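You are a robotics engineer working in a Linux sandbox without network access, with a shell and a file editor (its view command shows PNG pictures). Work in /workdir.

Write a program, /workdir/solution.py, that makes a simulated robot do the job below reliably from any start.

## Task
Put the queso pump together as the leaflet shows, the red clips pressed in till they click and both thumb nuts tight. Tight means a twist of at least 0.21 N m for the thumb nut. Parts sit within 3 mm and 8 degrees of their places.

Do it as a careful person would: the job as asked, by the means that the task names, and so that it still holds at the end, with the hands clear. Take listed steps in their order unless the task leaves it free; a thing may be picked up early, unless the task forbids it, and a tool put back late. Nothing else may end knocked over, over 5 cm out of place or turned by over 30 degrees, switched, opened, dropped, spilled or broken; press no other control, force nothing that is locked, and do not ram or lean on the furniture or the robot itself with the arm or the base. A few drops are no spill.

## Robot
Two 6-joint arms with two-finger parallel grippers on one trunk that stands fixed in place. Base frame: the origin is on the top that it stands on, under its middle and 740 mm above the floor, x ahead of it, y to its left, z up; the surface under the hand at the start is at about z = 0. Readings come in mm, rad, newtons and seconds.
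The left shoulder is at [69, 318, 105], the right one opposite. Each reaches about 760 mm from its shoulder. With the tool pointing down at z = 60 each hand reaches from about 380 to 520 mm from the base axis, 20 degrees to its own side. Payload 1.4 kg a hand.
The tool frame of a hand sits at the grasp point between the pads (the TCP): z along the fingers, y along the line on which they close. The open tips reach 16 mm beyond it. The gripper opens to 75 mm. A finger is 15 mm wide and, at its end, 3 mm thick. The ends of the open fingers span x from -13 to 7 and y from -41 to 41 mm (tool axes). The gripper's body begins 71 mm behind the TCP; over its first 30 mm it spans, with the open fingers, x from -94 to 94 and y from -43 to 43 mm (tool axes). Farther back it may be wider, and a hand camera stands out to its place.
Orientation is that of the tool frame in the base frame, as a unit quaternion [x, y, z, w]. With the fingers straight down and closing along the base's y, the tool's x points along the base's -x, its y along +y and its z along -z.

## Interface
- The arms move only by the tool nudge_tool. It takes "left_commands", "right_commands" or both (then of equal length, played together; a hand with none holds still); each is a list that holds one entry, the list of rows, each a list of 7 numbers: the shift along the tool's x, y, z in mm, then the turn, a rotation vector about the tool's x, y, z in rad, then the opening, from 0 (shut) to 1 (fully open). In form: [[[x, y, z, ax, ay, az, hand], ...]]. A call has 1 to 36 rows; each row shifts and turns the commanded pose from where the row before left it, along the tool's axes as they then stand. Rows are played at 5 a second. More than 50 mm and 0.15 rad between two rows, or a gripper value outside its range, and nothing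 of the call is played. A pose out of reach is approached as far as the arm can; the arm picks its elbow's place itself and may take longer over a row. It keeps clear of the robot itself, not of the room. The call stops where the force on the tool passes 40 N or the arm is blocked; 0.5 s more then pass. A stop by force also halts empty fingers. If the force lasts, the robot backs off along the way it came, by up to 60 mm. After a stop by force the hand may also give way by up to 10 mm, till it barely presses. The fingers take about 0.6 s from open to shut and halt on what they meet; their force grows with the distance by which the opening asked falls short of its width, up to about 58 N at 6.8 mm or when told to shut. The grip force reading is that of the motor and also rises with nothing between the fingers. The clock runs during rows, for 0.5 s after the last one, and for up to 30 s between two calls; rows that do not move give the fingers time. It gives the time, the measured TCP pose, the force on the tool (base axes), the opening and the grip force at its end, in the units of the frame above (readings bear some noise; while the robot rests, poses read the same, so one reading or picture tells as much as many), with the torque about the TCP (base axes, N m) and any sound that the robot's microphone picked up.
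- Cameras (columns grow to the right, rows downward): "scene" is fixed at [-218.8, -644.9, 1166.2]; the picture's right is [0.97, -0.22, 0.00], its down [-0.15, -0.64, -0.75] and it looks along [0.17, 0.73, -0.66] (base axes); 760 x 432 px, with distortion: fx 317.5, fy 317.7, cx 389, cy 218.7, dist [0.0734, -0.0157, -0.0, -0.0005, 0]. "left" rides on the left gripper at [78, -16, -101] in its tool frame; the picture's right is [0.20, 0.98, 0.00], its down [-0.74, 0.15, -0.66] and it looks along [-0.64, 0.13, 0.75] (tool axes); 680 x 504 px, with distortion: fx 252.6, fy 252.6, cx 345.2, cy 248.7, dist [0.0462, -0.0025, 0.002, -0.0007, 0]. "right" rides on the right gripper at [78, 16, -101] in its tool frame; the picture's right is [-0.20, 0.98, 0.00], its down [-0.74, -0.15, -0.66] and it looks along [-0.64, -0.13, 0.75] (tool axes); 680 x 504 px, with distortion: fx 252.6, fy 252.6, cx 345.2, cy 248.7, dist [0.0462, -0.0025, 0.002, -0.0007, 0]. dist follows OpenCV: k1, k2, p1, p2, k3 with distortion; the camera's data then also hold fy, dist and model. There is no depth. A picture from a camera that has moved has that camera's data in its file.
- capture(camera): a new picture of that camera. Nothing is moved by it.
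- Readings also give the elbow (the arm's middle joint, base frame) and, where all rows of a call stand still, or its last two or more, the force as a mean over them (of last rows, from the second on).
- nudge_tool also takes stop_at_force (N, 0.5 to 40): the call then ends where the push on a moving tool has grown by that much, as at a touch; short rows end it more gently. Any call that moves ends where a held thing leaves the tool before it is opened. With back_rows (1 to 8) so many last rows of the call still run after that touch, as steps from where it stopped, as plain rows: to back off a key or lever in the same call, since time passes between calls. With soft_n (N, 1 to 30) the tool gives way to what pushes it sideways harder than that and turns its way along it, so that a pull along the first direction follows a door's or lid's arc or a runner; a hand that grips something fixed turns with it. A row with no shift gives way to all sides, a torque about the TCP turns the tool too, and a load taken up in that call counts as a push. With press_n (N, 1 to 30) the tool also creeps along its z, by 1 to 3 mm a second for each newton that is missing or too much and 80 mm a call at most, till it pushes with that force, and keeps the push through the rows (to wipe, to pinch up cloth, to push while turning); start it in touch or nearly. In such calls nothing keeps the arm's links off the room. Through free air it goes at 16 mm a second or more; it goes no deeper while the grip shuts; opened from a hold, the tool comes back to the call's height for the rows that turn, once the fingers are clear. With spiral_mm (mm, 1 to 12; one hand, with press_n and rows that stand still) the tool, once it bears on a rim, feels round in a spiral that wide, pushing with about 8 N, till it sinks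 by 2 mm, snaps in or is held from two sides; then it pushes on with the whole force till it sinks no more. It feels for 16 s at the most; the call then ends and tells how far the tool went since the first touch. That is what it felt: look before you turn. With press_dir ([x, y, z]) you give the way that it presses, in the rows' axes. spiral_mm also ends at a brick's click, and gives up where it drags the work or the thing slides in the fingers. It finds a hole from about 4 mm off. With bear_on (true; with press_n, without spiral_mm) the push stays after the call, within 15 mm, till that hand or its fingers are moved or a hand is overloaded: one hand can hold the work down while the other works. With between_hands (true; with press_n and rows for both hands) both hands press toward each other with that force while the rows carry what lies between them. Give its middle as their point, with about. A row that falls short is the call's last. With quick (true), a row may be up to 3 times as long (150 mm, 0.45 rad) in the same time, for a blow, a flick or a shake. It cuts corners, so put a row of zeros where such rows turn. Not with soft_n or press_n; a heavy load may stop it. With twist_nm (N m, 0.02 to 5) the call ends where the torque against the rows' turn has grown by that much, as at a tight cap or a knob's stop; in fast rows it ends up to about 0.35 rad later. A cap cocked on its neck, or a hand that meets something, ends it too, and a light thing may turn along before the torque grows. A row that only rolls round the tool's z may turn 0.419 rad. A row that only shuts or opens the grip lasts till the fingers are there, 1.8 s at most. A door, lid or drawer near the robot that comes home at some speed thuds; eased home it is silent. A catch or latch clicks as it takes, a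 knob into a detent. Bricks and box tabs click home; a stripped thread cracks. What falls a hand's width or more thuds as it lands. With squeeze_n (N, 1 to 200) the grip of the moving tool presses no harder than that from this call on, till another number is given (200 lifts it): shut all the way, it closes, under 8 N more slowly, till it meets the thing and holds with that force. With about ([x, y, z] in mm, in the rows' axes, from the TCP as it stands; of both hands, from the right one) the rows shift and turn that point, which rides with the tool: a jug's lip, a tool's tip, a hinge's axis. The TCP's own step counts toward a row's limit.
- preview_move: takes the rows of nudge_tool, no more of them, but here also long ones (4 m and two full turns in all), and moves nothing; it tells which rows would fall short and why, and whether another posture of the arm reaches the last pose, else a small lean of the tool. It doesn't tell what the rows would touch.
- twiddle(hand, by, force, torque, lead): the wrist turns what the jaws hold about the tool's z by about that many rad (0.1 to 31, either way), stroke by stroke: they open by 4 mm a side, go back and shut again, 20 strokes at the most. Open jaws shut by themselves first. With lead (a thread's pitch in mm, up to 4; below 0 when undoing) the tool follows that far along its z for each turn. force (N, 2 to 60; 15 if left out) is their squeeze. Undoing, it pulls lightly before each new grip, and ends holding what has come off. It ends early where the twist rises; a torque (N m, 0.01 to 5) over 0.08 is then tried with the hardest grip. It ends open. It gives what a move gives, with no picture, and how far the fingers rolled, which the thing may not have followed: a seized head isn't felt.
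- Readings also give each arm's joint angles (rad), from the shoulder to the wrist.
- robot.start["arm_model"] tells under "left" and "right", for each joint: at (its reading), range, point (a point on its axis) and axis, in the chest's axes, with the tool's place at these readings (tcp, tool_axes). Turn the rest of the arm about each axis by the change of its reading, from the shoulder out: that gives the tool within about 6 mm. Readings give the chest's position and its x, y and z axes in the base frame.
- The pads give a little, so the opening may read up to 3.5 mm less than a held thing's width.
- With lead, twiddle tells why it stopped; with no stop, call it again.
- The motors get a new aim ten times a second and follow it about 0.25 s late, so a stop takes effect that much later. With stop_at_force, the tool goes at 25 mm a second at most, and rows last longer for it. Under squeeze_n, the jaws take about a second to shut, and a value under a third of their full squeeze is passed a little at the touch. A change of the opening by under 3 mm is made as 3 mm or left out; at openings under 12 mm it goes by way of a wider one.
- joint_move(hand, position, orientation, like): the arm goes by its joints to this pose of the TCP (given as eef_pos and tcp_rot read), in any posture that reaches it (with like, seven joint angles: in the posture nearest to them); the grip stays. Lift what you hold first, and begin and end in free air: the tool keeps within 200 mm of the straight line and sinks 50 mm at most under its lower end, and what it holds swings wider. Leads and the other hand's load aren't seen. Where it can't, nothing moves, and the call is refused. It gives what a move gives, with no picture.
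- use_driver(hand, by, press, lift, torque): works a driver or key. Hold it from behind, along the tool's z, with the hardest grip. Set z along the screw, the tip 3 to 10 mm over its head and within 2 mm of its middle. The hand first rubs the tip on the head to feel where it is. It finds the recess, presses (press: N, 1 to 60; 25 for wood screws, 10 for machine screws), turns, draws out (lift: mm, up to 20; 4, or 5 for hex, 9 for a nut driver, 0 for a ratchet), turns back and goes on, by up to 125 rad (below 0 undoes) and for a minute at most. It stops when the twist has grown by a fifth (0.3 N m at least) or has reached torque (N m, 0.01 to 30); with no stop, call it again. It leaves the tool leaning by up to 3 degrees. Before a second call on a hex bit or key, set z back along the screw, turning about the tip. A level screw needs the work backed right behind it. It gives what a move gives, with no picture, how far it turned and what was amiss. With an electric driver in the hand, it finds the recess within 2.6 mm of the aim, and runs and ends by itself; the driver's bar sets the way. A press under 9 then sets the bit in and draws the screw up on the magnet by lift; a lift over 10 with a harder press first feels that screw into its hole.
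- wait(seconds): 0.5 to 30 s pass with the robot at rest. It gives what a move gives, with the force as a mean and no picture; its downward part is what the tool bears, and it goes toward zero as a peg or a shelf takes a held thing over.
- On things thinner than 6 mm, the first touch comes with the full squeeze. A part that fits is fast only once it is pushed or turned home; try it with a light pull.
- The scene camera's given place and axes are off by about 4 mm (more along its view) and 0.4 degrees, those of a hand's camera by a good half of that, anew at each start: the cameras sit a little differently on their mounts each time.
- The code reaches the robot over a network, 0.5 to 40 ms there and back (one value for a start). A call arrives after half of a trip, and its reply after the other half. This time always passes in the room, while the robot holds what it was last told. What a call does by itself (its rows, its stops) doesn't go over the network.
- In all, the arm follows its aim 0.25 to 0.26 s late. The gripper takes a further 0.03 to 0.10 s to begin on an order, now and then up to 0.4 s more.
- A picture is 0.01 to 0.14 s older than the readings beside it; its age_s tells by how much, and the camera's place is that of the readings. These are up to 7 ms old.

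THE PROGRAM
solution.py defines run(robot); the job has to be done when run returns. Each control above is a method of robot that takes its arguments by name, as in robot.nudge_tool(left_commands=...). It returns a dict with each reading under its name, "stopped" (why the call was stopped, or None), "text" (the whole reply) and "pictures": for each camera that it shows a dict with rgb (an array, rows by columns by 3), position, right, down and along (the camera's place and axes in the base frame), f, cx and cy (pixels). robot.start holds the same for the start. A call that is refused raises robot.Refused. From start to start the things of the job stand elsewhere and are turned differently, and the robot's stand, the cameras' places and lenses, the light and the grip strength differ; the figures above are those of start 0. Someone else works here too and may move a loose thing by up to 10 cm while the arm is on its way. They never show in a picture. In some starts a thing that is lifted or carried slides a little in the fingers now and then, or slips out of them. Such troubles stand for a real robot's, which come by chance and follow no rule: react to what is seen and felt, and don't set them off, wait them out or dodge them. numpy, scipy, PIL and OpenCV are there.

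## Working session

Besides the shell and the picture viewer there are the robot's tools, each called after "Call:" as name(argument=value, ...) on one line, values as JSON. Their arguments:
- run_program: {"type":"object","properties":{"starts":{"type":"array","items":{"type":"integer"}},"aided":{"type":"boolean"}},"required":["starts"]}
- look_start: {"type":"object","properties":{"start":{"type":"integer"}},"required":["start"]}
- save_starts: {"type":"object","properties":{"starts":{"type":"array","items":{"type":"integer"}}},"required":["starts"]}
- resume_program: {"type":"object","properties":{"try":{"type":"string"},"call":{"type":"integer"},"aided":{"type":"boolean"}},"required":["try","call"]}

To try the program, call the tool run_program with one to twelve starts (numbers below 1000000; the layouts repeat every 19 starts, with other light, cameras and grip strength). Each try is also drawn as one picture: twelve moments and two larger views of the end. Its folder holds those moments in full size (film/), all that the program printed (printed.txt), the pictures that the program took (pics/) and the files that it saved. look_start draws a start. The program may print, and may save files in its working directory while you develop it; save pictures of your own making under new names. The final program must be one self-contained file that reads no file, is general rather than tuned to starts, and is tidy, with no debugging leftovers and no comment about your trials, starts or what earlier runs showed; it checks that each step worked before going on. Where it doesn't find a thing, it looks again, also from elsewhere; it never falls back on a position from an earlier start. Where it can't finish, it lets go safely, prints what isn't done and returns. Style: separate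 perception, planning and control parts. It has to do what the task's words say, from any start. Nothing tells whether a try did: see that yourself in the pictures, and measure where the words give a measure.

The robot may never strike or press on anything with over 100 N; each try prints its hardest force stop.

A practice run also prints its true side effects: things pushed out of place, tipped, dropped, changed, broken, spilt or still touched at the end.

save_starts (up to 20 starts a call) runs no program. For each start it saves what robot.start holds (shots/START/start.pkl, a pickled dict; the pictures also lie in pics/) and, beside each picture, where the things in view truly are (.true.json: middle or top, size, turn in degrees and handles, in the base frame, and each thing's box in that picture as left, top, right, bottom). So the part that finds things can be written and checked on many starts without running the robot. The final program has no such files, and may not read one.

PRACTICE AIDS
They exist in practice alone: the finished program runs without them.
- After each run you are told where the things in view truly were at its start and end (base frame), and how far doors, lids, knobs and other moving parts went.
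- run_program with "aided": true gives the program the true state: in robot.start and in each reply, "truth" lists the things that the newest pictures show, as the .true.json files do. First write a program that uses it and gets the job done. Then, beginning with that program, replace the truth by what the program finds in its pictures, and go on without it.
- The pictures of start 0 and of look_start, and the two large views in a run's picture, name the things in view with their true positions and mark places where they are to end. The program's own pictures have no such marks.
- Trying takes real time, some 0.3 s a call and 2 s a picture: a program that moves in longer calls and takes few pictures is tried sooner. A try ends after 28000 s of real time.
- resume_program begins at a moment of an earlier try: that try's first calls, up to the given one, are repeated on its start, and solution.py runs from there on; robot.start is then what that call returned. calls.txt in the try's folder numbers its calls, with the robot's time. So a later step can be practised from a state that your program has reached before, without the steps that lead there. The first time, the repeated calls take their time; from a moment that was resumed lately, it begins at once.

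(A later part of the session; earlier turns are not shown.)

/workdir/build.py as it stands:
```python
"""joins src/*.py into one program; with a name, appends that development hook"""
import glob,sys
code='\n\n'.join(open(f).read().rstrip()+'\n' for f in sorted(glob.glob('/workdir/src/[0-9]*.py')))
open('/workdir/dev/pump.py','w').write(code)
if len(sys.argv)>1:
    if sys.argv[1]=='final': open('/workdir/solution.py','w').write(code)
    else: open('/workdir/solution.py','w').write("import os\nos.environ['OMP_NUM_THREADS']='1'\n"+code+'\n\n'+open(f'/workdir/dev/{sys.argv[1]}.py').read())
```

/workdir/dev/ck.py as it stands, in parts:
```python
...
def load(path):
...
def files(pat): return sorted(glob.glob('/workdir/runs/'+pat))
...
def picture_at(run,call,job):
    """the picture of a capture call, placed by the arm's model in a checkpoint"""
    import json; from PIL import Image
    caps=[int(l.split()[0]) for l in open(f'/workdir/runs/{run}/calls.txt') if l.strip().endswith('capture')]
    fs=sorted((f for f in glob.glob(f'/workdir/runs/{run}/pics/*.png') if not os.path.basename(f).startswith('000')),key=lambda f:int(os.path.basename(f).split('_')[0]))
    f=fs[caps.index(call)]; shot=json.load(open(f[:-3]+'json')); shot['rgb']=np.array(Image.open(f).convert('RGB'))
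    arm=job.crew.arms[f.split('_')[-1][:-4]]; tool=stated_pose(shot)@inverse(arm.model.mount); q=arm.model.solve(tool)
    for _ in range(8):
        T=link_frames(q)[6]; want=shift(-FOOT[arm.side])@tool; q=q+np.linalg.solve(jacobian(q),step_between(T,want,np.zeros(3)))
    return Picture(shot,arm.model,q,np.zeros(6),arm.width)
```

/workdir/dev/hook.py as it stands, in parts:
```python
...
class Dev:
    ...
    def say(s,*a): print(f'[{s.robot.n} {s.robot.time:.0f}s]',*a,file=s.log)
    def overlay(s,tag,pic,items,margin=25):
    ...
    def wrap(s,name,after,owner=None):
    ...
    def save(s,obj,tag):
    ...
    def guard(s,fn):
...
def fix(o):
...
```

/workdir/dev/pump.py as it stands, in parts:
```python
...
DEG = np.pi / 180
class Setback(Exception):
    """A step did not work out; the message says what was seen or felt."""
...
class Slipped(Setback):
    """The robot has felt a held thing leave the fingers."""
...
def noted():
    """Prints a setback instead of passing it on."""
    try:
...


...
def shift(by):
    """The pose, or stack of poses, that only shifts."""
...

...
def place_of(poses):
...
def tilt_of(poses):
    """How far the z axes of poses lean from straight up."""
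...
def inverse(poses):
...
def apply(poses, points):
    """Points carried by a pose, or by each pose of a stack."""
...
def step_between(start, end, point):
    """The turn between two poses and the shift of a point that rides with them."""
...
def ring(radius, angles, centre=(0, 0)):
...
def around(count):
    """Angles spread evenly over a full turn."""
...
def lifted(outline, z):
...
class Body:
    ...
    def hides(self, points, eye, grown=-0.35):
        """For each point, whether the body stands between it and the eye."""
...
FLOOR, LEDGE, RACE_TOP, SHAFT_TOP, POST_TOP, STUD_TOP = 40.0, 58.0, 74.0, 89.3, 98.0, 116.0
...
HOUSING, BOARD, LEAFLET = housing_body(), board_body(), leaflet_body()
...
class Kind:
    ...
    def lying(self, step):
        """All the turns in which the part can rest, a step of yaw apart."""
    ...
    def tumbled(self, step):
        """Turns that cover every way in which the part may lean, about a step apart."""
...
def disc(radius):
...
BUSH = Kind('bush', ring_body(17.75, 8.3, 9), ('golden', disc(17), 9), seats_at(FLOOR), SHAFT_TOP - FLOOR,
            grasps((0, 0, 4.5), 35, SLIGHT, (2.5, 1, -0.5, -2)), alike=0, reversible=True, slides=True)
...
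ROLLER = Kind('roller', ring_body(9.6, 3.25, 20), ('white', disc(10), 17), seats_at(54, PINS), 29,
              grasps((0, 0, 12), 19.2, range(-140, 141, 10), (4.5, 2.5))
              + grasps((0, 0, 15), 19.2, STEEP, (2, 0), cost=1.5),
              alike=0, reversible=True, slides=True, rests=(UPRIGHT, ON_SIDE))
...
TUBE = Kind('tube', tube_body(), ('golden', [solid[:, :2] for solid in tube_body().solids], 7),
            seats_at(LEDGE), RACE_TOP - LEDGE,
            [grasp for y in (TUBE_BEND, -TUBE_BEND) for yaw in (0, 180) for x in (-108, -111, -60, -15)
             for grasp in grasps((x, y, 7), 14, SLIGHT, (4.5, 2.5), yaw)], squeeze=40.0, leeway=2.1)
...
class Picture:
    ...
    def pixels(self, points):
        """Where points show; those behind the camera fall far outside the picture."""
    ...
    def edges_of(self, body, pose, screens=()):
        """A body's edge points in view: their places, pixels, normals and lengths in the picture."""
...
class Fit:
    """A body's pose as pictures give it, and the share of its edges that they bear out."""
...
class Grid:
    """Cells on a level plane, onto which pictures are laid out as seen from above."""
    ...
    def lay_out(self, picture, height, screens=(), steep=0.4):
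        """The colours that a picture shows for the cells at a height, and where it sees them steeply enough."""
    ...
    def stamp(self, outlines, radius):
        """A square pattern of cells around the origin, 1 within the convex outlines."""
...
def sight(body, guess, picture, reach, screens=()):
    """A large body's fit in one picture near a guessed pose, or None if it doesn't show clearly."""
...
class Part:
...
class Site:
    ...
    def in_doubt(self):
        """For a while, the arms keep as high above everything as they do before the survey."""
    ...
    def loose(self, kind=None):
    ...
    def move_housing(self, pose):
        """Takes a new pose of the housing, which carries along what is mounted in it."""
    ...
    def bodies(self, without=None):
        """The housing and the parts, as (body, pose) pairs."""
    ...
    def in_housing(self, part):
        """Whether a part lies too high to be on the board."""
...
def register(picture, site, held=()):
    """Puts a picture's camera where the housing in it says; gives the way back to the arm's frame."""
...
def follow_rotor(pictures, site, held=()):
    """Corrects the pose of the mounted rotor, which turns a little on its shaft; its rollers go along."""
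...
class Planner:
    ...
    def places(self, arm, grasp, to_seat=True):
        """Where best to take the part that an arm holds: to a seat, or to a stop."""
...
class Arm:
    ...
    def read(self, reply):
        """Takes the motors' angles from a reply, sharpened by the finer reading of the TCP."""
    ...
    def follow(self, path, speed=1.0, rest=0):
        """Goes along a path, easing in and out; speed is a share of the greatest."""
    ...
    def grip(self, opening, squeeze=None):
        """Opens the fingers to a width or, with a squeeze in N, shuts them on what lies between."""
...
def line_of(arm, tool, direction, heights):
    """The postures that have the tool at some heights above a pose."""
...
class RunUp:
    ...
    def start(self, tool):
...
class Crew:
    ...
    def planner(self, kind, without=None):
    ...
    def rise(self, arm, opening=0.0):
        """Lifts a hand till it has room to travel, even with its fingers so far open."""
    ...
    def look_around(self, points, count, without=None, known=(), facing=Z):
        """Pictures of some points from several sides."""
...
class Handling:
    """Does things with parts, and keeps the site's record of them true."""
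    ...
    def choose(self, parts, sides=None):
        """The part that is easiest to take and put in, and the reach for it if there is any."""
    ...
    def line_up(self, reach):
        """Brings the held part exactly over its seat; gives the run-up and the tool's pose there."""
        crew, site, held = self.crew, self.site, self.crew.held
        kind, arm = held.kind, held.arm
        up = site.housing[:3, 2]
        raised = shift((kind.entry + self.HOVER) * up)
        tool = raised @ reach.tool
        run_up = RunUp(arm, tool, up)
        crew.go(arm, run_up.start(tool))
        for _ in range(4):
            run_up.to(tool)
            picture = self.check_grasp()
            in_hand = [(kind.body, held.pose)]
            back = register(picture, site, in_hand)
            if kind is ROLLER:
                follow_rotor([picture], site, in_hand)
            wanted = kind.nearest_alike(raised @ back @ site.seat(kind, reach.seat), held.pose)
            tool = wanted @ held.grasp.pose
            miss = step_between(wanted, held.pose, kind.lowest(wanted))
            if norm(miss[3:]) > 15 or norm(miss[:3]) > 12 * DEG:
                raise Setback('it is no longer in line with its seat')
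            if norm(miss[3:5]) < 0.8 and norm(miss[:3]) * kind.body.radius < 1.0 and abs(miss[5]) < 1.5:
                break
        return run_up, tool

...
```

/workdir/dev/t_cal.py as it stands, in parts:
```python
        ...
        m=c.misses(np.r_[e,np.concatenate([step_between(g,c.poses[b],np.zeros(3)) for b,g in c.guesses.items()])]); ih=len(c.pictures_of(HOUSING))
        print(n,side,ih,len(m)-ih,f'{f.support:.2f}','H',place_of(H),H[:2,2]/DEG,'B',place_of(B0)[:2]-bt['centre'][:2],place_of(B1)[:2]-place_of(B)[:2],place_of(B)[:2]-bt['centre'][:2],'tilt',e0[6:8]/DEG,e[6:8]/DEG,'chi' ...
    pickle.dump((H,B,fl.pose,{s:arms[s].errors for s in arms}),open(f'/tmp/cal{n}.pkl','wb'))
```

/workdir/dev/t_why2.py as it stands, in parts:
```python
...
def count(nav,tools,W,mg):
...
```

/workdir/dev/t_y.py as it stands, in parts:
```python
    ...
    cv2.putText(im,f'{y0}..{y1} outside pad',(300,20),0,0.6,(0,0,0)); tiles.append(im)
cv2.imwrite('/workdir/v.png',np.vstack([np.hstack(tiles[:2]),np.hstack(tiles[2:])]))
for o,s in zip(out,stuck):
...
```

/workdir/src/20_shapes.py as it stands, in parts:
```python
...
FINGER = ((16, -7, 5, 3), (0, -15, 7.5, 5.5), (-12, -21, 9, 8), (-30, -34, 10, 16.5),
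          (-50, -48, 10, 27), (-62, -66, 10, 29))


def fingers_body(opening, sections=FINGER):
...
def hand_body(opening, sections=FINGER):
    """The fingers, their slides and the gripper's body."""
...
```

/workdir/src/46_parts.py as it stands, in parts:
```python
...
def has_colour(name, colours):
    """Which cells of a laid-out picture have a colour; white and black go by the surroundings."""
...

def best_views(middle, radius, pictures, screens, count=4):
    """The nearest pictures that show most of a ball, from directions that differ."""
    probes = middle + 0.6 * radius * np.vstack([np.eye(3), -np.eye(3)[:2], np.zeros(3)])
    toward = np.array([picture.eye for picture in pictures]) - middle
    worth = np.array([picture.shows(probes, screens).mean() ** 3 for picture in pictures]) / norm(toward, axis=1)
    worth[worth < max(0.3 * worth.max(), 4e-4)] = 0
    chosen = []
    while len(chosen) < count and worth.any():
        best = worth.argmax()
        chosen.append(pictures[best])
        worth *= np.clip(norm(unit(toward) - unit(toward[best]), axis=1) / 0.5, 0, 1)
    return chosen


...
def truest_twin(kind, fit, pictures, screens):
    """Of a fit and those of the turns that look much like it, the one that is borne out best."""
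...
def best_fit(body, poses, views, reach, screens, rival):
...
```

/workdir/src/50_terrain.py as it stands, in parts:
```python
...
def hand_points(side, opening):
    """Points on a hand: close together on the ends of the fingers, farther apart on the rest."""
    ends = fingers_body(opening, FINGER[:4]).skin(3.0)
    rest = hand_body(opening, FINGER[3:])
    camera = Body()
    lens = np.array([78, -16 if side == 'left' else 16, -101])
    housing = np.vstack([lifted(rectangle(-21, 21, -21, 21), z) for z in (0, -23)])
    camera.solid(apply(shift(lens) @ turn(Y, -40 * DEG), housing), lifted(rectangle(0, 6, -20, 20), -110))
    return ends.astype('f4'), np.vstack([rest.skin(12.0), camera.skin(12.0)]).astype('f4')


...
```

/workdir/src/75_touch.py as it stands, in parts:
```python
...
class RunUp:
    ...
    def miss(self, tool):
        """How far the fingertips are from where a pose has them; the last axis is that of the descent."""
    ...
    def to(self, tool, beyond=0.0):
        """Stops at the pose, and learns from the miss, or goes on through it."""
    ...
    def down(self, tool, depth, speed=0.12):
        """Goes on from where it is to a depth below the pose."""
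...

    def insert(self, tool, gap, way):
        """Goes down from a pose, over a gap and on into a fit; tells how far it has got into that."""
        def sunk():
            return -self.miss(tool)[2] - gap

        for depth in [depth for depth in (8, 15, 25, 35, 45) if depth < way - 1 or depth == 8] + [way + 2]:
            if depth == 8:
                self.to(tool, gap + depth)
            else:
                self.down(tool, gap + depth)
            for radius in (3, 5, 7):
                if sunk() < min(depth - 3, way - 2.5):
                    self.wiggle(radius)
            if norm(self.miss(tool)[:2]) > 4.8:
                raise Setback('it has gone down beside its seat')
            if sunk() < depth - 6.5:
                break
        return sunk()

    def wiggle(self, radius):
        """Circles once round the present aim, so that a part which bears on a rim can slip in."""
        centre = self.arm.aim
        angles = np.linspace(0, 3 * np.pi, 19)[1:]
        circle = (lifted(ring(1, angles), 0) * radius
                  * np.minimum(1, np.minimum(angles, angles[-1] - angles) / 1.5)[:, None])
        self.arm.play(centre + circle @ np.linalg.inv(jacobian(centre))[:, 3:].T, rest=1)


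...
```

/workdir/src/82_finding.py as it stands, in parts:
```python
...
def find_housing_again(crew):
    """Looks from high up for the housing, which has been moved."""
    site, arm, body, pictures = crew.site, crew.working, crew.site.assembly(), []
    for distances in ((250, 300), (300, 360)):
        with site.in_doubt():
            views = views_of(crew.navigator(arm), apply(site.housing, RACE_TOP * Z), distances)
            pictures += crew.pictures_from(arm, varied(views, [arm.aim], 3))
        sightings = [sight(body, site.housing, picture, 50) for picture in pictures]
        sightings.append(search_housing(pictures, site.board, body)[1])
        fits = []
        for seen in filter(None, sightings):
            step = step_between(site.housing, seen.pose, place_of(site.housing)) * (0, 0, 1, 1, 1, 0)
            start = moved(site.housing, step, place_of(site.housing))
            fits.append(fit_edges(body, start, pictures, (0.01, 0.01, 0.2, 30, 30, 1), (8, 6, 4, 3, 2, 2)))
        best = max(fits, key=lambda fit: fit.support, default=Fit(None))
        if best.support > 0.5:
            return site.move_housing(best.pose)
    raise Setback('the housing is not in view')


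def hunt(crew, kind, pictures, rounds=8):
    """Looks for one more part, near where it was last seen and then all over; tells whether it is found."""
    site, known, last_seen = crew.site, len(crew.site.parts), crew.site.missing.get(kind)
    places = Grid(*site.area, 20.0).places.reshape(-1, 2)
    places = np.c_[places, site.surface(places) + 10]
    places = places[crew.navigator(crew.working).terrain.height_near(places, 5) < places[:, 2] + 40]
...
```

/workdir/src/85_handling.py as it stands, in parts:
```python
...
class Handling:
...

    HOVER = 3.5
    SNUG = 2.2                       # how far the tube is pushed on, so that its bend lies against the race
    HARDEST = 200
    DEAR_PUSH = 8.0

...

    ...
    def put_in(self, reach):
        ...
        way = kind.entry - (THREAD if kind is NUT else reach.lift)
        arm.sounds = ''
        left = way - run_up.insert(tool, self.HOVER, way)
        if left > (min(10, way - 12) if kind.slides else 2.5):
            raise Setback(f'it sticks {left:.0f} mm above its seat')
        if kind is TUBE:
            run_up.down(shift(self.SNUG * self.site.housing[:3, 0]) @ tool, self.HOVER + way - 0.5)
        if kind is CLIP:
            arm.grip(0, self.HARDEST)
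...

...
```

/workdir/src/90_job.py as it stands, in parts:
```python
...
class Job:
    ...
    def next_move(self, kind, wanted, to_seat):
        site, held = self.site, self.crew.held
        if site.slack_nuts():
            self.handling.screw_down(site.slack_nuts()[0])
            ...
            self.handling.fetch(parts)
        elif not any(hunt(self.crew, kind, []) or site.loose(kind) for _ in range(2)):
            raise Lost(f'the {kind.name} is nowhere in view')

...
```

```bash
cd /workdir && grep "DONE\|twist\|tighten" runs/035_start264/log.txt | awk '/twist/{n++; last=$0; next} {print $0, n, last; n=0}' | cut -c1-140; echo; awk -F'[][ ]' '$2>=400 && $2<=450' runs/035_start268/log.txt | grep -v "outright\|follow_held\|  housing" | cut -c1-150
```

```text
[65 131s] DONE bush  
[92 173s] DONE rotor 0 
[120 218s] DONE roller 0 
[144 260s] DONE roller 0 
[172 306s] DONE roller 0 
[200 350s] DONE roller 0 
[225 386s] DONE retainer 0 
[255 433s] DONE tube 0 
[333 586s] DONE clip 0 
[404 718s] DONE clip 0 
[436 767s] DONE cover 0 
[465 811s] DONE nut 0 
[539 1003s]   tighten True 13 [536 1000s]   twist 0.49 span 180
[544 1012s] DONE nut 0 [536 1000s]   twist 0.49 span 180
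[581 1066s] DONE nut 0 [536 1000s]   twist 0.49 span 180
[1221 1851s]   tighten False 148 [1219 1849s]   twist 0.43 span 15
[1237 1868s]   tighten False 2 [1235 1866s]   twist 0.42 span 15
[1253 1885s]   tighten True 2 [1251 1883s]   twist 0.34 span 15
[1259 1892s] DONE nut 0 [1251 1883s]   twist 0.34 span 15

[400 732s] places 12 left cost 0.2 seat 0 w 12/26 at [351. 225. 108.] lean 1
[403 739s]   run () tip miss [ 0.6  0.1 -1.4] [0.2 0.  0. ]deg F [-0.8  0.4  1. ]
[406 744s]   run (11.5,) tip miss [-0.  -1.5 -5.8] [-0.1 -0.6  0.1]deg F [0.2 1.  6.3]
[407 749s]   wiggle (3,) [350.6 224.2 121.4] F [0.2 0.9 0.8]
[408 753s]   wiggle (5,) [349.7 220.9 121.2] F [-1.2  1.4  3.1]
[409 757s]   wiggle (7,) [349.4 220.8 121.3] F [-2.3  2.2  2.2]
[409 757s] !! clip: it has gone down beside its seat
[412 760s] places 12 left cost 0.2 seat 0 w 12/26 at [351. 225. 108.] lean 1
[416 771s]   run () tip miss [-0.6 -0.3 -1.3] [0.2 0.3 0.1]deg F [ 1.3 -0.3  0.5]
[419 775s]   run () tip miss [-0.4  0.6 -0.5] [-0.2  0.1  0. ]deg F [ 1.5 -0.6  0.8]
[422 780s]   run (11.5,) tip miss [ 1.7 -0.7 -5.7] [-0.1 -1.3  0.3]deg F [1.7 0.  5.2]
[423 785s]   wiggle (3,) [367.5 305.1 121.3] F [-2.6  0.9  1.1]
[424 789s]   wiggle (5,) [368.1 304.6 121.6] F [-1.3  0.9  1.2]
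[425 793s]   wiggle (7,) [368.2 306.6 121.5] F [-2.7  0.7 -0.4]
[426 795s]   run (21.5,) tip miss [ 2.9  0.4 -6.6] [ 0.1 -2.   0.2]deg F [-0.3  0.1 10.3]
[427 799s]   wiggle (3,) [368.5 305.3 120.8] F [-2.3  0.6  6.1]
[428 803s]   wiggle (5,) [368.9 305.4 120.8] F [-3.   1.3  5.2]
[429 808s]   wiggle (7,) [369.8 306.4 120.8] F [-3.3  1.5  5.9]
[429 808s] !! clip: it has gone down beside its seat
[432 810s] places 12 left cost 0.2 seat 0 w 12/26 at [350. 225. 108.] lean 0
[436 822s]   run () tip miss [-0.4  1.  -1.8] [ 0.1  0.5 -0. ]deg F [2.4 0.9 0.7]
[439 826s]   run () tip miss [ 0.5 -1.8  0.2] [0.  0.  0.3]deg F [2.  0.8 0.5]
[442 830s]   run () tip miss [ 0.1 -1.4 -0.3] [-0.3 -0.2 -0.3]deg F [2.1 0.6 0.8]
[445 834s]   run () tip miss [-0.1  2.1  1. ] [ 0.3 -0.  -0.1]deg F [1.6 0.4 0.8]
[448 839s]   run (11.5,) tip miss [ 0.   0.4 -8.9] [ 0.3 -0.6  0.3]deg F [0.5 1.  0.4]
[449 840s]   run (21.5,) tip miss [ -0.2   0.2 -18.1] [ 0.3 -0.6  0.2]deg F [0.7 0.8 1.2]
```

```bash
cd /workdir && python3 - <<'EOF'
def sub(f,a,b):
    s=open(f).read(); assert s.count(a)==1,(f,a,s.count(a)); open(f,'w').write(s.replace(a,b))
sub('src/82_finding.py',"step_between(site.housing, seen.pose, place_of(site.housing))","step_between(site.housing, seen.pose, 70 * Z)")
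sub('src/20_shapes.py','''          (-50, -48, 10, 27), (-62, -66, 10, 29))
''','''          (-50, -48, 10, 27), (-62, -66, 10, 29))
FINGER_ROOT = ((-30, -54, 10, 18.5), (-62, -88, 10, 29))       # the room that its upper half takes up
''')
sub('src/50_terrain.py',"hand_body(opening, FINGER[3:])","hand_body(opening, FINGER_ROOT)")
s=open('src/75_touch.py').read()
a=s.index('    def insert('); b=s.index('    def wiggle(')
s=s[:a]+'''    def insert(self, tool, gap, way, enough):
        """Goes down from a pose, over a gap and on into a fit; tells how far it has got into that.

        Till it is far enough in, it feels about whenever it is held up.
        """
        def sunk():
            return -self.miss(tool)[2] - gap

        for depth in [depth for depth in (8, 15, 25, 35, 45) if depth < way - 1 or depth == 8] + [way + 2]:
            if depth == 8:
                self.to(tool, gap + depth)
            else:
                self.down(tool, gap + depth)
            for radius in (3, 5, 7):
                if sunk() < min(depth - 3, enough):
                    self.wiggle(radius)
            if norm(self.miss(tool)[:2]) > 4.8:
                raise Setback('it has been pushed aside on the way to its seat')
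            if (reached := sunk()) < depth - 6.5:
                self.down(tool, gap + reached)
                break
        return reached

'''+s[b:]
open('src/75_touch.py','w').write(s)
sub('src/85_handling.py','''        arm.sounds = ''
        left = way - run_up.insert(tool, self.HOVER, way)
        if left > (min(10, way - 12) if kind.slides else 2.5):
            raise Setback(f'it sticks {left:.0f} mm above its seat')
        if kind is TUBE:
            run_up.down(shift(self.SNUG * self.site.housing[:3, 0]) @ tool, self.HOVER + way - 0.5)
''','''        enough = min(way - 2.5, self.THREADED if kind.slides else way)
        arm.sounds = ''
        reached = run_up.insert(tool, self.HOVER, way, enough)
        if reached < enough:
            raise Setback(f'it sticks {way - reached:.0f} mm above its seat')
        if kind is TUBE:
            run_up.down(shift(self.SNUG * self.site.housing[:3, 0]) @ tool, self.HOVER + way - 1.5)
''')
sub('src/85_handling.py','''    SNUG = 2.2                       # how far the tube is pushed on, so that its bend lies against the race
''','''    THREADED = 15.0                  # how far a part must be on its pin for it to slide home from there
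    SNUG = 4.5                       # how far the soft arm aims past the tube's seat, to lay it against the race
''')
EOF
cat src/56_pushing.py src/58_views.py
```

```text
# ----------------------------------------------------------------------------------------------
# Planning: pushing a part out of a place where no grasp reaches it
# ----------------------------------------------------------------------------------------------

@dataclass
class Push:
    """An arm's fingertips go through some poses, from beside a part, and move it by a shift."""
    cost: float
    side: str
    tools: np.ndarray
    opening: float
    shift: np.ndarray


def pushes(planner, part, beside, afterwards, count=8):
    """Some good ways to push a part to where it is easier to take.

    The planner's terrain lacks the part; the navigators in beside have it in theirs, and those in
    afterwards have the terrain in which it is to be taken.
    """
    shifts = clear_shifts(planner, part, next(iter(afterwards.values())).terrain)
    if not len(shifts):
        return []
    yaws = np.array([0, -30, 30, 45] if part.kind.alike else [0]) * DEG
    ends = np.array([moved(part.pose, np.r_[yaw * Z, by], part.middle) for by in shifts for yaw in yaws])
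    ends = planner.site.settled(part.kind, ends)
    costs = np.min([Reaches(navigator, part.kind, ends, part.kind.grasps, 25, 40 * DEG).by_pose(0)
                    for navigator in afterwards.values()], axis=0).reshape(-1, len(yaws))
    room = to_pillars(part.middle + shifts)
    useful = np.isfinite(costs).any(1) | (room > to_pillars(part.middle) + 15)
    costs = np.minimum(costs, 6).mean(1) + norm(shifts, axis=1) / 150 + np.maximum(160 - room, 0) / 20
    costs, shifts = costs[useful], shifts[useful]
    found = []
    for index in np.argsort(costs)[:40]:
        for extra, track in enumerate(tracks_behind(planner.terrain, part, shifts[index])):
            for side, navigator in planner.navigators.items():
                if best := push_along(navigator, beside[side], part, track):
                    found.append(Push(best[0] + costs[index] + extra, side, *best[1:], shifts[index]))
        if len(found) >= count:
            break
    return found


def clear_shifts(planner, part, afterwards):
    """The shifts by which a part can slide into the open without meeting anything or climbing the board's edge."""
    site, terrain, shifts = planner.site, planner.terrain, []
    for way in lifted(ring(1, yaw_of(site.board) + around(24)), 0):
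        for length in (25, 50, 80, 110, 140):
            poses = shift(np.outer(np.linspace(0, length, 12), way)) @ part.pose
            depths, skin = site.depth(part.kind, poses), apply(poses[2:], part.kind.skin)
            climb = (depths - np.minimum.accumulate(depths)).max()
            ends_in_the_open = afterwards.height_near(skin[-1], 4).max() < BOARD_TOP + LEDGE
            if climb < 3 and ends_in_the_open and terrain.height_near(skin, 2).max() < BOARD_TOP + 2:
                shifts.append(length * way)
    return np.array(shifts)


def tracks_behind(terrain, part, by):
    """The ways of a fingertip that comes up from behind a part: just over the ground, or over the board's level."""
    way, skin = unit(by), apply(part.pose, part.kind.skin)
    in_line = skin[np.abs((skin - part.middle) @ np.cross(Z, way)) < 11]
    low = part.middle + np.outer(np.linspace(-16, norm(by), 9) + ((in_line - part.middle) @ way).min(), way)
    floor = np.maximum.accumulate(terrain.height_near(low, 10)[::-1])[::-1]
    low[:, 2] = np.r_[floor[0], floor[:-1]] + 3
    high = np.maximum(low, (-np.inf, -np.inf, BOARD_TOP + 2))
    in_line_above = in_line[in_line[:, 2] > low[0, 2]]
    comes_down_on_it = (low[-1, 2] < low[0, 2] - 2
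                        and (in_line_above @ way).min(initial=np.inf) > (in_line @ way).min() + 4)
    ends_low = low[-1, 2] < terrain.height_near(low[-1] + 15 * way, 0) + 8
    tracks = [low] * int(ends_low and not comes_down_on_it) + [high] * int(low[0, 2] < high[0, 2])
    return [track for track in tracks if track[0, 2] < in_line[:, 2].max() - 5]


def push_along(navigator, beside, part, track):
    """The best poses in which fingertips can go along a track: upright, a little apart and side by side."""
    way = unit((track[-1] - track[0]) * (1, 1, 0))
    overlap = apply(part.pose, part.kind.skin)[:, 2].max() - track[0, 2]
    leans = turn(Z, around(18))[:, None] @ turn(Y, np.arange(10, 61, 10) * DEG) @ turn(Z, -around(18))[:, None]
    turns = (np.vstack([np.eye(4)[None], *leans])[:, None] @ turn(Z, around(24)) @ DOWN).reshape(-1, 4, 4)
    lean, in_file = np.pi - tilt_of(turns), np.abs(turns[:, :3, 1] @ way)
    tools = shift(track[:, None] + np.outer(6 * np.sin(lean), Z)) @ turns @ shift(-FINGERTIP)
    farther_back = overlap * (0.3 * in_file + np.maximum(turns[:, :3, 2] @ way / np.cos(lean), 0))
    tools[0] = shift(np.outer(-farther_back, way)) @ tools[0]
    postures = navigator.model.solve(np.array([shift(25 * way_up(tools[0])) @ tools[0], *tools]))
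    costs = (lean / (40 * DEG)) ** 2 + in_file + 0.04 / np.maximum(navigator.model.room(postures).min(0), 0.03)
    for opening, gap, to_robot, cost in ((10, 4, 5, 0.0), (6, 2, 3, 1.0), (6, 2, -3, 5.0)):
        free = navigator.in_reach(postures).all(0)
        for index, station in enumerate(postures):
            free[free] = (beside if index < 2 else navigator).free(station[free], opening, gap, 0.5, to_robot=to_robot)
        if free.any():
            best = np.where(free, costs, np.inf).argmin()
            return costs[best] + cost, tools[:, best], opening
    return None
# ----------------------------------------------------------------------------------------------
# Planning: views
# ----------------------------------------------------------------------------------------------

def fan_of_views(navigator, board):
    """Postures in which a camera sweeps the board, once rolled to each side."""
    foot = navigator.model.foot
    low, high = np.clip(np.arctan2(board[1, 3] + np.array([-330, 330]) - foot[1, 3], 130), -65 * DEG, 65 * DEG)
    swings = np.linspace(high, low, int(np.ceil((high - low) / (33 * DEG))) + 1)
    sweeps = [turn(Z, swings[::way]) @ shift((240, 0, 200)) @ turn(Y, -14 * DEG) @ turn(Z, way * np.pi / 2) @ DOWN
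              for way in (1, -1)]
    return usable(navigator, foot @ np.vstack(sweeps))


def usable(navigator, tools):
    postures = navigator.model.solve(tools)
    postures = postures[navigator.in_reach(postures, 0.08)]
    postures = postures[apply(navigator.model.tool(postures), FINGERTIP)[:, 2] > navigator.terrain.strays + 8]
    return postures[navigator.free(postures, FULL_OPENING, navigator.TRANSIT + 4)]


def views_of(navigator, target, distances=(190, 250)):
    """Postures from which the camera has a point in the clear part of its picture."""
    turns = [turn(Z, around(12)) @ turn(Y, pitch * DEG) @ turn(X, roll * DEG) @ DOWN
             for pitch in (-35, -20, -5, 10, 25) for roll in (-25, 0, 25)]
    postures = np.zeros((0, 6))
    for aside in (0, 20, -20, 35, -35):
        if len(postures) < 25:
            sights = place_of(navigator.model.mount) + np.outer(distances,
                                                                apply(turn(X, aside * DEG) @ turn(Y, -15 * DEG), Z))
            tools = shift(target) @ np.vstack(turns)[:, None] @ shift(-sights)
            postures = np.vstack([postures, usable(navigator, tools.reshape(-1, 4, 4))])
    return postures


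def varied(postures, known, count):
    """Postures that differ as much as can be from the known ones and each other, as a short tour."""
    chosen, tour = list(known), [known[-1]]
    for _ in range(min(count, len(postures))):
        gaps = [norm((postures - other) * (1, 1, 1, 1, 1, 0.35), axis=1) for other in chosen]
        chosen.append(postures[np.min(gaps, 0).argmax()])
    waiting = chosen[len(known):]
    while waiting:
        tour.append(waiting.pop(np.argmin([np.abs(other - tour[-1]).max() for other in waiting])))
    return tour[1:]


def next_view(navigator, here, points, screens, eyes=(), facing=Z):
    """A posture near the present one that shows the points on a face, from a side that the eyes lack."""
    model, target = navigator.model, points.mean(0)
    postures = views_of(navigator, target, (150, 190, 240, 320))
    toward = place_of(model.tool(postures) @ model.camera) - target
    costs = (0.5 * np.abs(postures - here).max(1) + norm(toward, axis=1) / 150
             + 4 * np.maximum(0.75 - np.abs(unit(toward) @ facing), 0))
    for eye in eyes:
        costs += 5 * np.maximum(0.6 - norm(unit(toward) - unit(eye - target), axis=1), 0)
    best = (np.inf, None)
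    for index in np.argsort(costs)[:60]:
        if costs[index] < best[0]:
            hidden = 1 - Picture.imagined(model, postures[index]).shows(points, screens).mean()
            best = min(best, (costs[index] + 5 * hidden, postures[index]), key=lambda pair: pair[0])
    return best
```

```bash
cd /workdir && python3 - <<'EOF'
def sub(f,a,b):
    s=open(f).read(); assert s.count(a)==1,(f,a,s.count(a)); open(f,'w').write(s.replace(a,b))
sub('src/46_parts.py','''def best_views(middle''','''def search_on_housing(kind, pictures, site):
    """Looks for a part that has fallen onto the housing or into it, and enters it in the site."""
    colour, centre, screens = kind.mark[0], place_of(site.housing), site.bodies()
    grid, heights = Grid(centre[:2] - 130, centre[:2] + 130, 2.0), centre[2] + np.arange(FLOOR + 9, STUD_TOP + 9, 12)
    inner = grid.stamp(disc(10), 24)
    pattern = inner / inner.sum() - (1 - inner) / (1 - inner).sum()
    scores = []
    for height in heights:
        layouts = [grid.lay_out(picture, height, screens) for picture in pictures]
        votes = sum(has_colour(colour, colours) * shown for colours, shown in layouts)
        scores.append(cv2.filter2D((votes / (sum(shown for _, shown in layouts) + 0.5)).astype('f4'), -1, pattern))
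    points = np.array([np.dstack([grid.places, np.full(grid.places.shape[:2], height)]) for height in heights])
    points, scores = points.reshape(-1, 3), np.ravel(scores)
    scores[~HOUSING.hides(apply(inverse(site.housing), points) * (1, 1, 0), 1e4 * Z)] = 0
    turns, best = np.vstack([kind.lying(20 * DEG), kind.tumbled(25 * DEG)]), Fit(None)
    for _ in range(6):
        spot = points[scores.argmax()]
        scores[norm((points - spot) * (1, 1, 0.6), axis=1) < 18] = 0
        if views := best_views(spot, kind.body.radius, pictures, screens):
            fit = best_fit(kind.body, shift(spot) @ turns @ shift(-kind.body.middle), views, (9, 9, 9), screens, Fit(None))
            print('   ', spot.round(), round(fit.support, 2), round(fit.length), None if fit.pose is None else apply(fit.pose, kind.body.middle).round())
            if fit.support > 0.55 and all(norm(part.middle - apply(fit.pose, kind.body.middle)) > 12 for part in site.parts):
                best = max(best, fit, key=lambda other: other.merit)
    return best


def best_views(middle''')
EOF
python3 build.py h_job; cd dev; cat > t_x.py <<'EOF'
from ck import *
from PIL import Image
tiles=[]
def show(kind,pics,site):
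    t=time.time(); fit=search_on_housing(kind,pics,site); print(kind.name,f'{time.time()-t:.1f}s',fit.support, fit.pose is not None and apply(fit.pose,kind.body.middle).round())
    for p in pics[:3]:
        im=p.rgb.copy(); c=p.pixels(apply(site.housing,70*Z)).astype(int)
        if fit.pose is not None:
            for u in p.edges_of(kind.body,fit.pose,site.bodies())[1]: im[int(u[1]),int(u[0])]=(0,255,0)
        im=np.pad(im,((150,150),(150,150),(0,0))); tiles.append(cv2.resize(im[c[1]:c[1]+300,c[0]:c[0]+300],(330,330)))
for f in ('034_start262/ck_0241_seat_roller.pkl','034_start239/ck_0288_seat_roller.pkl'):
    part,seat,pictures,site=load(f); follow_rotor(pictures,site); site.parts.remove(part); show(ROLLER,pictures,site)
run='035_start263'
job=fix(load(f'/workdir/runs/{run}/ck_0076_picked_bush.pkl')); site=job.site
caps=[int(l.split()[0]) for l in open(f'/workdir/runs/{run}/calls.txt') if l.strip().endswith('capture')]
pics=[picture_at(run,c,job) for c in [c for c in caps if c>196][:4]]
site.move_housing(sight(HOUSING,site.housing,pics[0],50).pose)
for p in pics:
    p.opening=75
    with noted(): register(p,site)
show(BUSH,pics,site)
Image.fromarray(np.vstack([np.hstack(tiles[i:i+3]) for i in (0,3,6)])).save('/workdir/v.png')
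EOF
OMP_NUM_THREADS=1 python3 t_x.py
```

```text
    [249. 306.  73.] 0.34 528 [256. 316.  80.]
    [289. 358.  61.] 0.33 450 [293. 365.  70.]
    [251. 388.  73.] 0.43 271 [242. 380.  77.]
    [257. 272. 121.] 0.31 706 [254. 273. 113.]
    [289. 336.  61.] 0.34 154 [297. 339.  52.]
    [257. 362. 121.] 0.51 366 [255. 361. 119.]
roller 6.9s 0.0 False
    [244. 307.  73.] 0.36 102 [245. 295.  74.]
    [272. 309.  73.] 0.4 293 [268. 305.  74.]
    [358. 345.  73.] 0.61 102 [363. 340.  65.]
    [322. 311.  73.] 0.43 248 [332. 311.  83.]
    [244. 351.  97.] 0.0 0 None
    [310. 379.  73.] 0.78 979 [309. 374.  79.]
roller 6.5s 0.7821243564200844 [309. 374.  79.]
    [214.  49.  83.] 0.43 923 [216.  44.  72.]
    [216.  33.  59.] 0.87 556 [218.  40.  53.]
    [212.  65. 107.] 0.0 0 None
    [202.  45.  59.] 0.67 681 [216.  42.  54.]
    [222.  75. 131.] 0.0 0 None
    [226.  49.  59.] 0.86 614 [218.  40.  53.]
bush 7.4s 0.8620814102582895 [218.  40.  53.]
```

View /workdir/v.png

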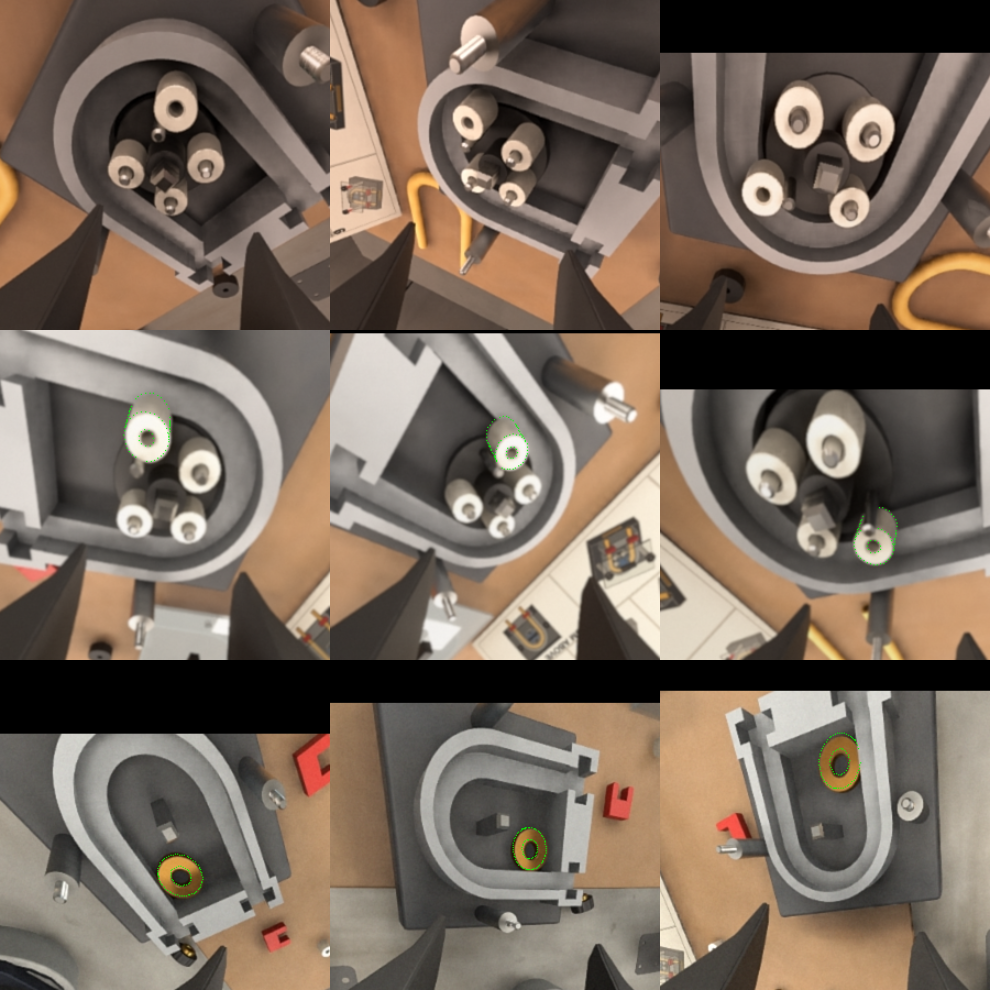

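```bash
cd /workdir/dev && cat > t_y.py <<'EOF'
from ck import *
from PIL import Image
rows=[]
for f in ('034_start262/ck_0241_seat_roller.pkl','034_start239/ck_0288_seat_roller.pkl'):
    part,seat,pictures,site=load(f); follow_rotor(pictures,site); site.parts.remove(part)
    centre=place_of(site.housing); grid=Grid(centre[:2]-130,centre[:2]+130,2.0); t=[]
    for h in (49,61,73,85):
        L=[grid.lay_out(p,centre[2]+h,site.bodies()) for p in pictures]
        v=sum(has_colour('white',c)*s for c,s in L)/(sum(s for _,s in L)+0.5)
        t.append(cv2.resize((v*255).astype('u1'),(300,300)))
    c=L[0][0]; print(np.percentile(c.reshape(-1,3),[50,90,99,99.8],axis=0))
    rows.append(np.hstack(t))
Image.fromarray(np.vstack(rows)).save('/workdir/v.png')
EOF
OMP_NUM_THREADS=1 python3 t_y.py
```

```text
[[118.12 108.    87.78]
 [156.09 136.   121.11]
 [207.56 189.   183.33]
 [211.78 199.   190.  ]]
[[147.7  139.   123.48]
 [209.39 215.   217.16]
 [241.17 248.01 245.9 ]
 [242.11 254.   260.81]]
```

View /workdir/v.png

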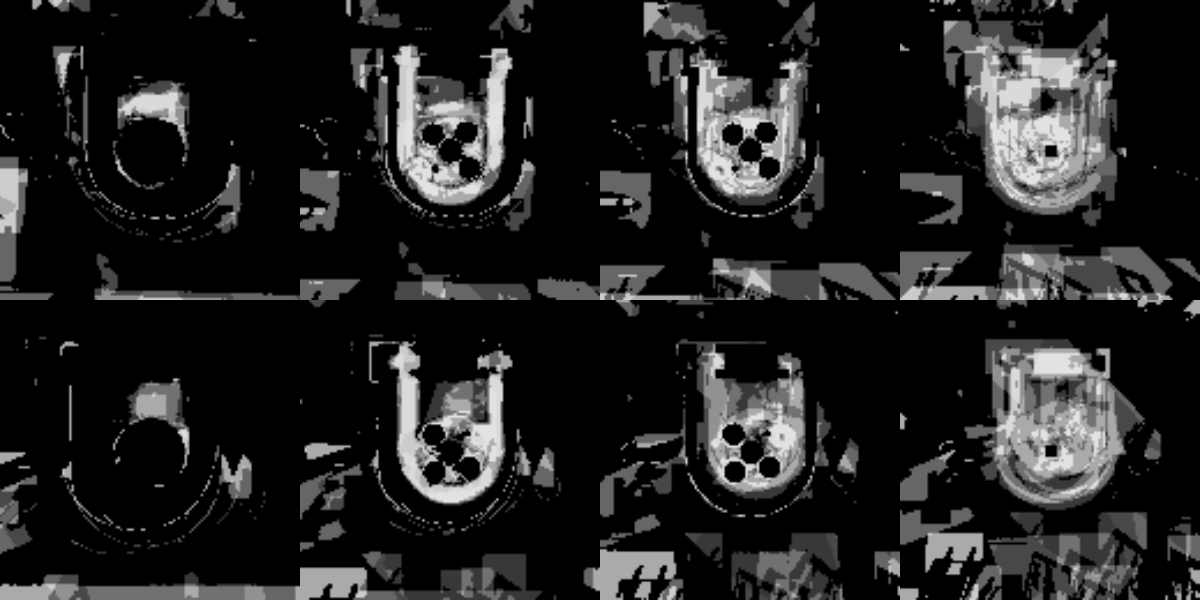

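```bash
cd /workdir && python3 - <<'EOF'
s=open('src/46_parts.py').read()
a=s.index('def search_on_housing'); b=s.index('def best_views')
s=s[:a]+'''def blobs_on_housing(colour, pictures, site, count):
    """The points over the housing at which the pictures best agree on a patch of a colour."""
    centre, screens = place_of(site.housing), site.bodies()
    grid, points, scores = Grid(centre[:2] - 130, centre[:2] + 130, 2.0), [], []
    inner = grid.stamp(disc(10), 18)
    for height in centre[2] + np.arange(FLOOR + 9, STUD_TOP + 9, 8):
        votes, views = 0.0, 0.5
        for picture in pictures:
            colours, shown = grid.lay_out(picture, height, screens)
            light = np.log(colours[..., 1])
            values = light if colour == 'white' else -light if 'black' in colour else has_colour(colour, colours)
            votes += shown * cv2.filter2D(values.astype('f4'), -1, inner / inner.sum() - 1 / inner.size)
            views += shown
        points.append(lifted(grid.places.reshape(-1, 2), height))
        scores.append(np.ravel(votes / views))
    points, scores = np.vstack(points), np.concatenate(scores)
    scores *= (np.abs(apply(inverse(site.housing), points)[:, :2] + (12, 0)) < 88).all(1)
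    for part in site.parts:
        scores[norm(points - part.middle, axis=1) < 16] = 0
    for _ in range(count):
        yield (spot := points[scores.argmax()])
        scores[norm((points - spot) * (1, 1, 0.6), axis=1) < 16] = 0


def search_on_housing(kind, pictures, site):
    """Looks for a part that has fallen onto the housing or into it, and enters it in the site."""
    body, screens, fits = kind.body, site.bodies(), []
    turns = np.vstack([kind.lying(20 * DEG), kind.tumbled(25 * DEG)]) @ shift(-body.middle)
    for spot in blobs_on_housing(kind.mark[0], pictures, site, 8):
        if views := best_views(spot, body.radius, pictures, screens):
            fit = best_fit(body, shift(spot) @ turns, views, (9, 9, 9), screens, Fit(shift(spot)))
            apart = min((norm(part.middle - apply(fit.pose, body.middle)) for part in site.parts), default=np.inf)
            print('   ', spot.round(), round(fit.support, 2), round(fit.length), apply(fit.pose, kind.body.middle).round(), round(apart))
            fits += [truest_twin(kind, fit, views, screens)] * (fit.support > 0.65 and fit.length > 250 and apart > 9)
    return max(fits, key=lambda fit: fit.merit, default=Fit(None))


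'''+s[b:]
s=s.replace("fits += [truest_twin(kind, fit, views, screens)] * (fit.support > 0.65 and fit.length > 250 and apart > 9)","if fit.support > 0.65 and fit.length > 250 and apart > 9:\n                fits.append(truest_twin(kind, fit, views, screens))")
open('src/46_parts.py','w').write(s)
EOF
python3 build.py h_job; cd dev; OMP_NUM_THREADS=1 python3 t_x.py
```

```text
    [345. 318.  85.] 0.93 755 [345. 318.  78.] 31
    [313. 326.  93.] 0.36 911 [317. 325.  82.] 8
    [313. 356.  93.] 0.4 828 [316. 361.  81.] 7
    [343. 356.  93.] 0.37 746 [342. 362.  81.] 6
    [297. 296. 125.] 0.0 0 [297. 296. 135.] 70
    [261. 358.  93.] 0.43 406 [256. 360.  90.] 59
    [233. 422.  69.] 0.89 8 [244. 422.  63.] 91
    [275. 396.  93.] 0.39 269 [282. 389.  85.] 45
roller 7.4s 0.9280107167207772 [345. 318.  78.]
    [308. 373.  85.] 0.8 959 [309. 374.  79.] 30
    [304. 331.  93.] 0.31 845 [310. 334.  93.] 18
    [334. 337.  93.] 0.41 518 [332. 336.  85.] 12
    [332. 365.  93.] 0.39 811 [335. 364.  84.] 8
    [258. 289.  85.] 0.56 240 [248. 290.  75.] 73
    [374. 259. 125.] 0.0 0 [374. 259. 135.] 101
    [248. 341.  93.] 0.39 330 [248. 334.  83.] 60
    [298. 317. 117.] 0.33 658 [300. 316. 110.] 38
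roller 9.6s 0.7950129981237665 [309. 374.  79.]
    [212.  53.  59.] 0.87 556 [218.  40.  53.] 121
    [210.  53.  91.] 0.34 857 [207.  52.  84.] 140
    [224.  33.  59.] 0.86 613 [218.  40.  53.] 121
    [208.  31.  59.] 0.87 553 [218.  40.  53.] 121
    [210.  67. 107.] 0.0 0 [210.  67. 112.] 168
    [220.  41.  83.] 0.43 925 [216.  43.  72.] 131
    [222.  75. 131.] 0.0 0 [222.  75. 136.] 192
    [228.  49.  59.] 0.85 607 [218.  40.  53.] 121
bush 8.5s 0.861094676492712 [218.  40.  53.]
```

```bash
cd /workdir && python3 - <<'EOF'
def sub(f,a,b):
    s=open(f).read(); assert s.count(a)==1,(f,a,s.count(a)); open(f,'w').write(s.replace(a,b))
s=open('src/46_parts.py').read()
a=s.index('def search_on_housing'); b=s.index('def best_views')
s=s[:a]+'''def search_on_housing(kind, pictures, site):
    """The fit of a small part that has fallen onto the housing or into it; None if there is none."""
    body, screens = kind.body, site.bodies()
    turns = np.vstack([kind.lying(20 * DEG), kind.tumbled(25 * DEG)]) @ shift(-body.middle)
    for spot in blobs_on_housing(kind.mark[0], pictures, site, 6):
        if views := best_views(spot, body.radius, pictures, screens):
            fit = best_fit(body, shift(spot) @ turns, views, (9, 9, 9), screens, Fit(shift(spot)))
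            is_new = all(norm(part.middle - apply(fit.pose, body.middle)) > 12 for part in site.parts)
            if fit.support > 0.65 and fit.length > 250 and is_new:
                return truest_twin(kind, fit, views, screens)
    return None


'''+s[b:]
open('src/46_parts.py','w').write(s)
sub('src/82_finding.py','''def hunt(crew, kind''','''def look_into_housing(crew, kind):
    """Looks for a small part on the housing, unless it went missing far from there; tells whether it is found."""
    site, middle = crew.site, place_of(crew.site.housing)
    if kind.large or norm((site.missing.get(kind, middle) - middle)[:2]) > 170:
        return False
    with site.in_doubt():
        pictures = crew.look_around(apply(site.housing, lifted(ring(45, around(8), (-15, 0)), RACE_TOP)), 4)
    for picture in pictures:
        register(picture, site)
    if fit := search_on_housing(kind, pictures, site):
        site.parts.append(Part(kind, fit.pose))
        site.missing.pop(kind, None)
    return fit is not None


def hunt(crew, kind''')
sub('src/90_job.py',"        elif not any(hunt(self.crew, kind, []) or site.loose(kind) for _ in range(2)):",
"        elif not any(look_into_housing(crew, kind) or hunt(crew, kind, []) or site.loose(kind) for _ in range(2)):")
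sub('src/90_job.py',"        site, held = self.site, self.crew.held\n        if site.slack_nuts","        crew, site, held = self.crew, self.site, self.crew.held\n        if site.slack_nuts")
EOF
cat >> dev/watch.py <<'EOF'
def on_soh(r,kind,pictures,site):
    s.say('on housing',kind.name,r and (round(r.support,2),apply(r.pose,kind.body.middle).round(),round(tilt_of(r.pose)/DEG)),[s.overlay('onh',p,[(kind.body,r.pose)] if r else [(HOUSING,site.housing)]) for p in pictures[:2]])
    s.save((kind,pictures,site),'onh_'+kind.name)
s.wrap('search_on_housing',on_soh)
EOF
python3 build.py h_job; cd dev; cat > t_x.py <<'EOF'
from ck import *
def plan(job,kind,pics,site):
    fit=search_on_housing(kind,pics,site); part=Part(kind,fit.pose); site.parts.append(part)
    job.site=job.crew.site=job.handling.site=site; job.crew.held=None
    p,r=job.handling.choose([part]); print(kind.name,round(tilt_of(fit.pose)/DEG),site.in_housing(part),r and (r.side,round(r.cost,1),r.grasp.width,r.opening,round(180-tilt_of(r.tool)/DEG)))
for f in ('034_start262/ck_0241_seat_roller.pkl','034_start239/ck_0288_seat_roller.pkl'):
    part,seat,pictures,site=load(f); follow_rotor(pictures,site); site.parts.remove(part)
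    job=fix(load(files(f.split('/')[0]+'/ck_*picked_roller.pkl')[-1])); plan(job,ROLLER,pictures,site)
run='035_start263'
job=fix(load(f'/workdir/runs/{run}/ck_0076_picked_bush.pkl')); site=job.site
caps=[int(l.split()[0]) for l in open(f'/workdir/runs/{run}/calls.txt') if l.strip().endswith('capture')]
pics=[picture_at(run,c,job) for c in [c for c in caps if c>196][:4]]
site.move_housing(sight(HOUSING,site.housing,pics[0],50).pose)
for p in pics:
    p.opening=75
    with noted(): register(p,site)
plan(job,BUSH,pics,site)
# the bush's seat with the fatter fingers
job=fix(load(f'/workdir/runs/{run}/ck_0076_picked_bush.pkl')); h=job.crew.held
for r in job.crew.planner(BUSH).places(h.arm,h.grasp)[:40]:
    T=inverse(job.site.housing)@r.tool; print((round(np.degrees(np.arctan2(-T[1,0],-T[0,0]))),round(r.cost,1),r.lift),end=' ')
EOF
OMP_NUM_THREADS=1 python3 t_x.py
```

```text
roller 2 True ('left', np.float64(2.1), 19.2, np.float64(31.2), 2)
roller 8 True ('left', np.float64(3.6), 19.2, np.float64(31.2), 13)
bush 2 True None
(165, np.float64(2.6), 2.0) (-180, np.float64(2.6), 2.0) (-165, np.float64(2.6), 2.0) (-150, np.float64(2.6), 2.0) (-90, np.float64(3.3), 0.0) (-30, np.float64(3.6), 4.5) (150, np.float64(3.7), 4.5) (165, np.float64(3.7), 4.5) (-180, np.float64(3.7), 4.5) (-180, np.float64(3.7), 8.0) (-165, np.float64(3.7), 4.5) (-150, np.float64(3.7), 4.5) (-30, np.float64(4.3), 2.0) (150, np.float64(4.3), 12.0) (-30, np.float64(4.3), 8.0) (165, np.float64(4.3), 12.0) (-90, np.float64(4.3), 2.0) (150, np.float64(4.3), 2.0) (-180, np.float64(4.3), 12.0) (-90, np.float64(4.4), 8.0) (150, np.float64(4.4), 8.0) (165, np.float64(4.4), 8.0) (-165, np.float64(4.4), 8.0) (-150, np.float64(4.4), 8.0) (-30, np.float64(4.7), 15.0) (-90, np.float64(4.7), 15.0) (150, np.float64(4.7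), 15.0) (165, np.float64(4.7), 15.0) (-180, np.float64(4.8), 15.0) (-165, np.float64(4.8), 15.0) (-150, np.float64(4.8), 15.0) (-30, np.float64(5.0), 12.0) (-90, np.float64(5.0), 12.0) (-165, np.float64(5.1), 12.0) (-150, np.float64(5.1), 12.0) (-90, np.float64(5.5), 4.5) 
```

```bash
cd /workdir && cat > dev/h_drop.py <<'EOF'
import sys; sys.path.insert(0,'/workdir/dev')
import hook
real_run=run
_line_up=Handling.line_up
_plan={}
def _dropping(self, reach):
    run_up, tool = _line_up(self, reach)
    held=self.crew.held
    if _plan.get(held.kind.name):
        _plan[held.kind.name]=False
        way=_plan['rng'].uniform(0,6.28); far=_plan['rng'].uniform(18,45)
        self.crew.rise(held.arm)
        held.arm.follow(line_of(held.arm,shift((far*np.cos(way),far*np.sin(way),25))@tool,Z,[0]),0.3)
        held.arm.grip(60)
        raise Slipped('TEST DROP')
    return run_up, tool
Handling.line_up=_dropping
def run(robot):
    rng=_plan['rng']=np.random.default_rng(int(np.asarray(robot.start['pictures']['scene']['rgb'])[:50].sum()))
    if rng.random()<0.45:
        for name in ('roller','retainer','clip','nut'): _plan[name]=rng.random()<0.6
    dev=hook.Dev(globals(),robot); dev.guard(lambda: real_run(dev.robot))
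EOF
python3 build.py h_drop && awk 'length>120' src/*.py
```

```text
(no output)
```

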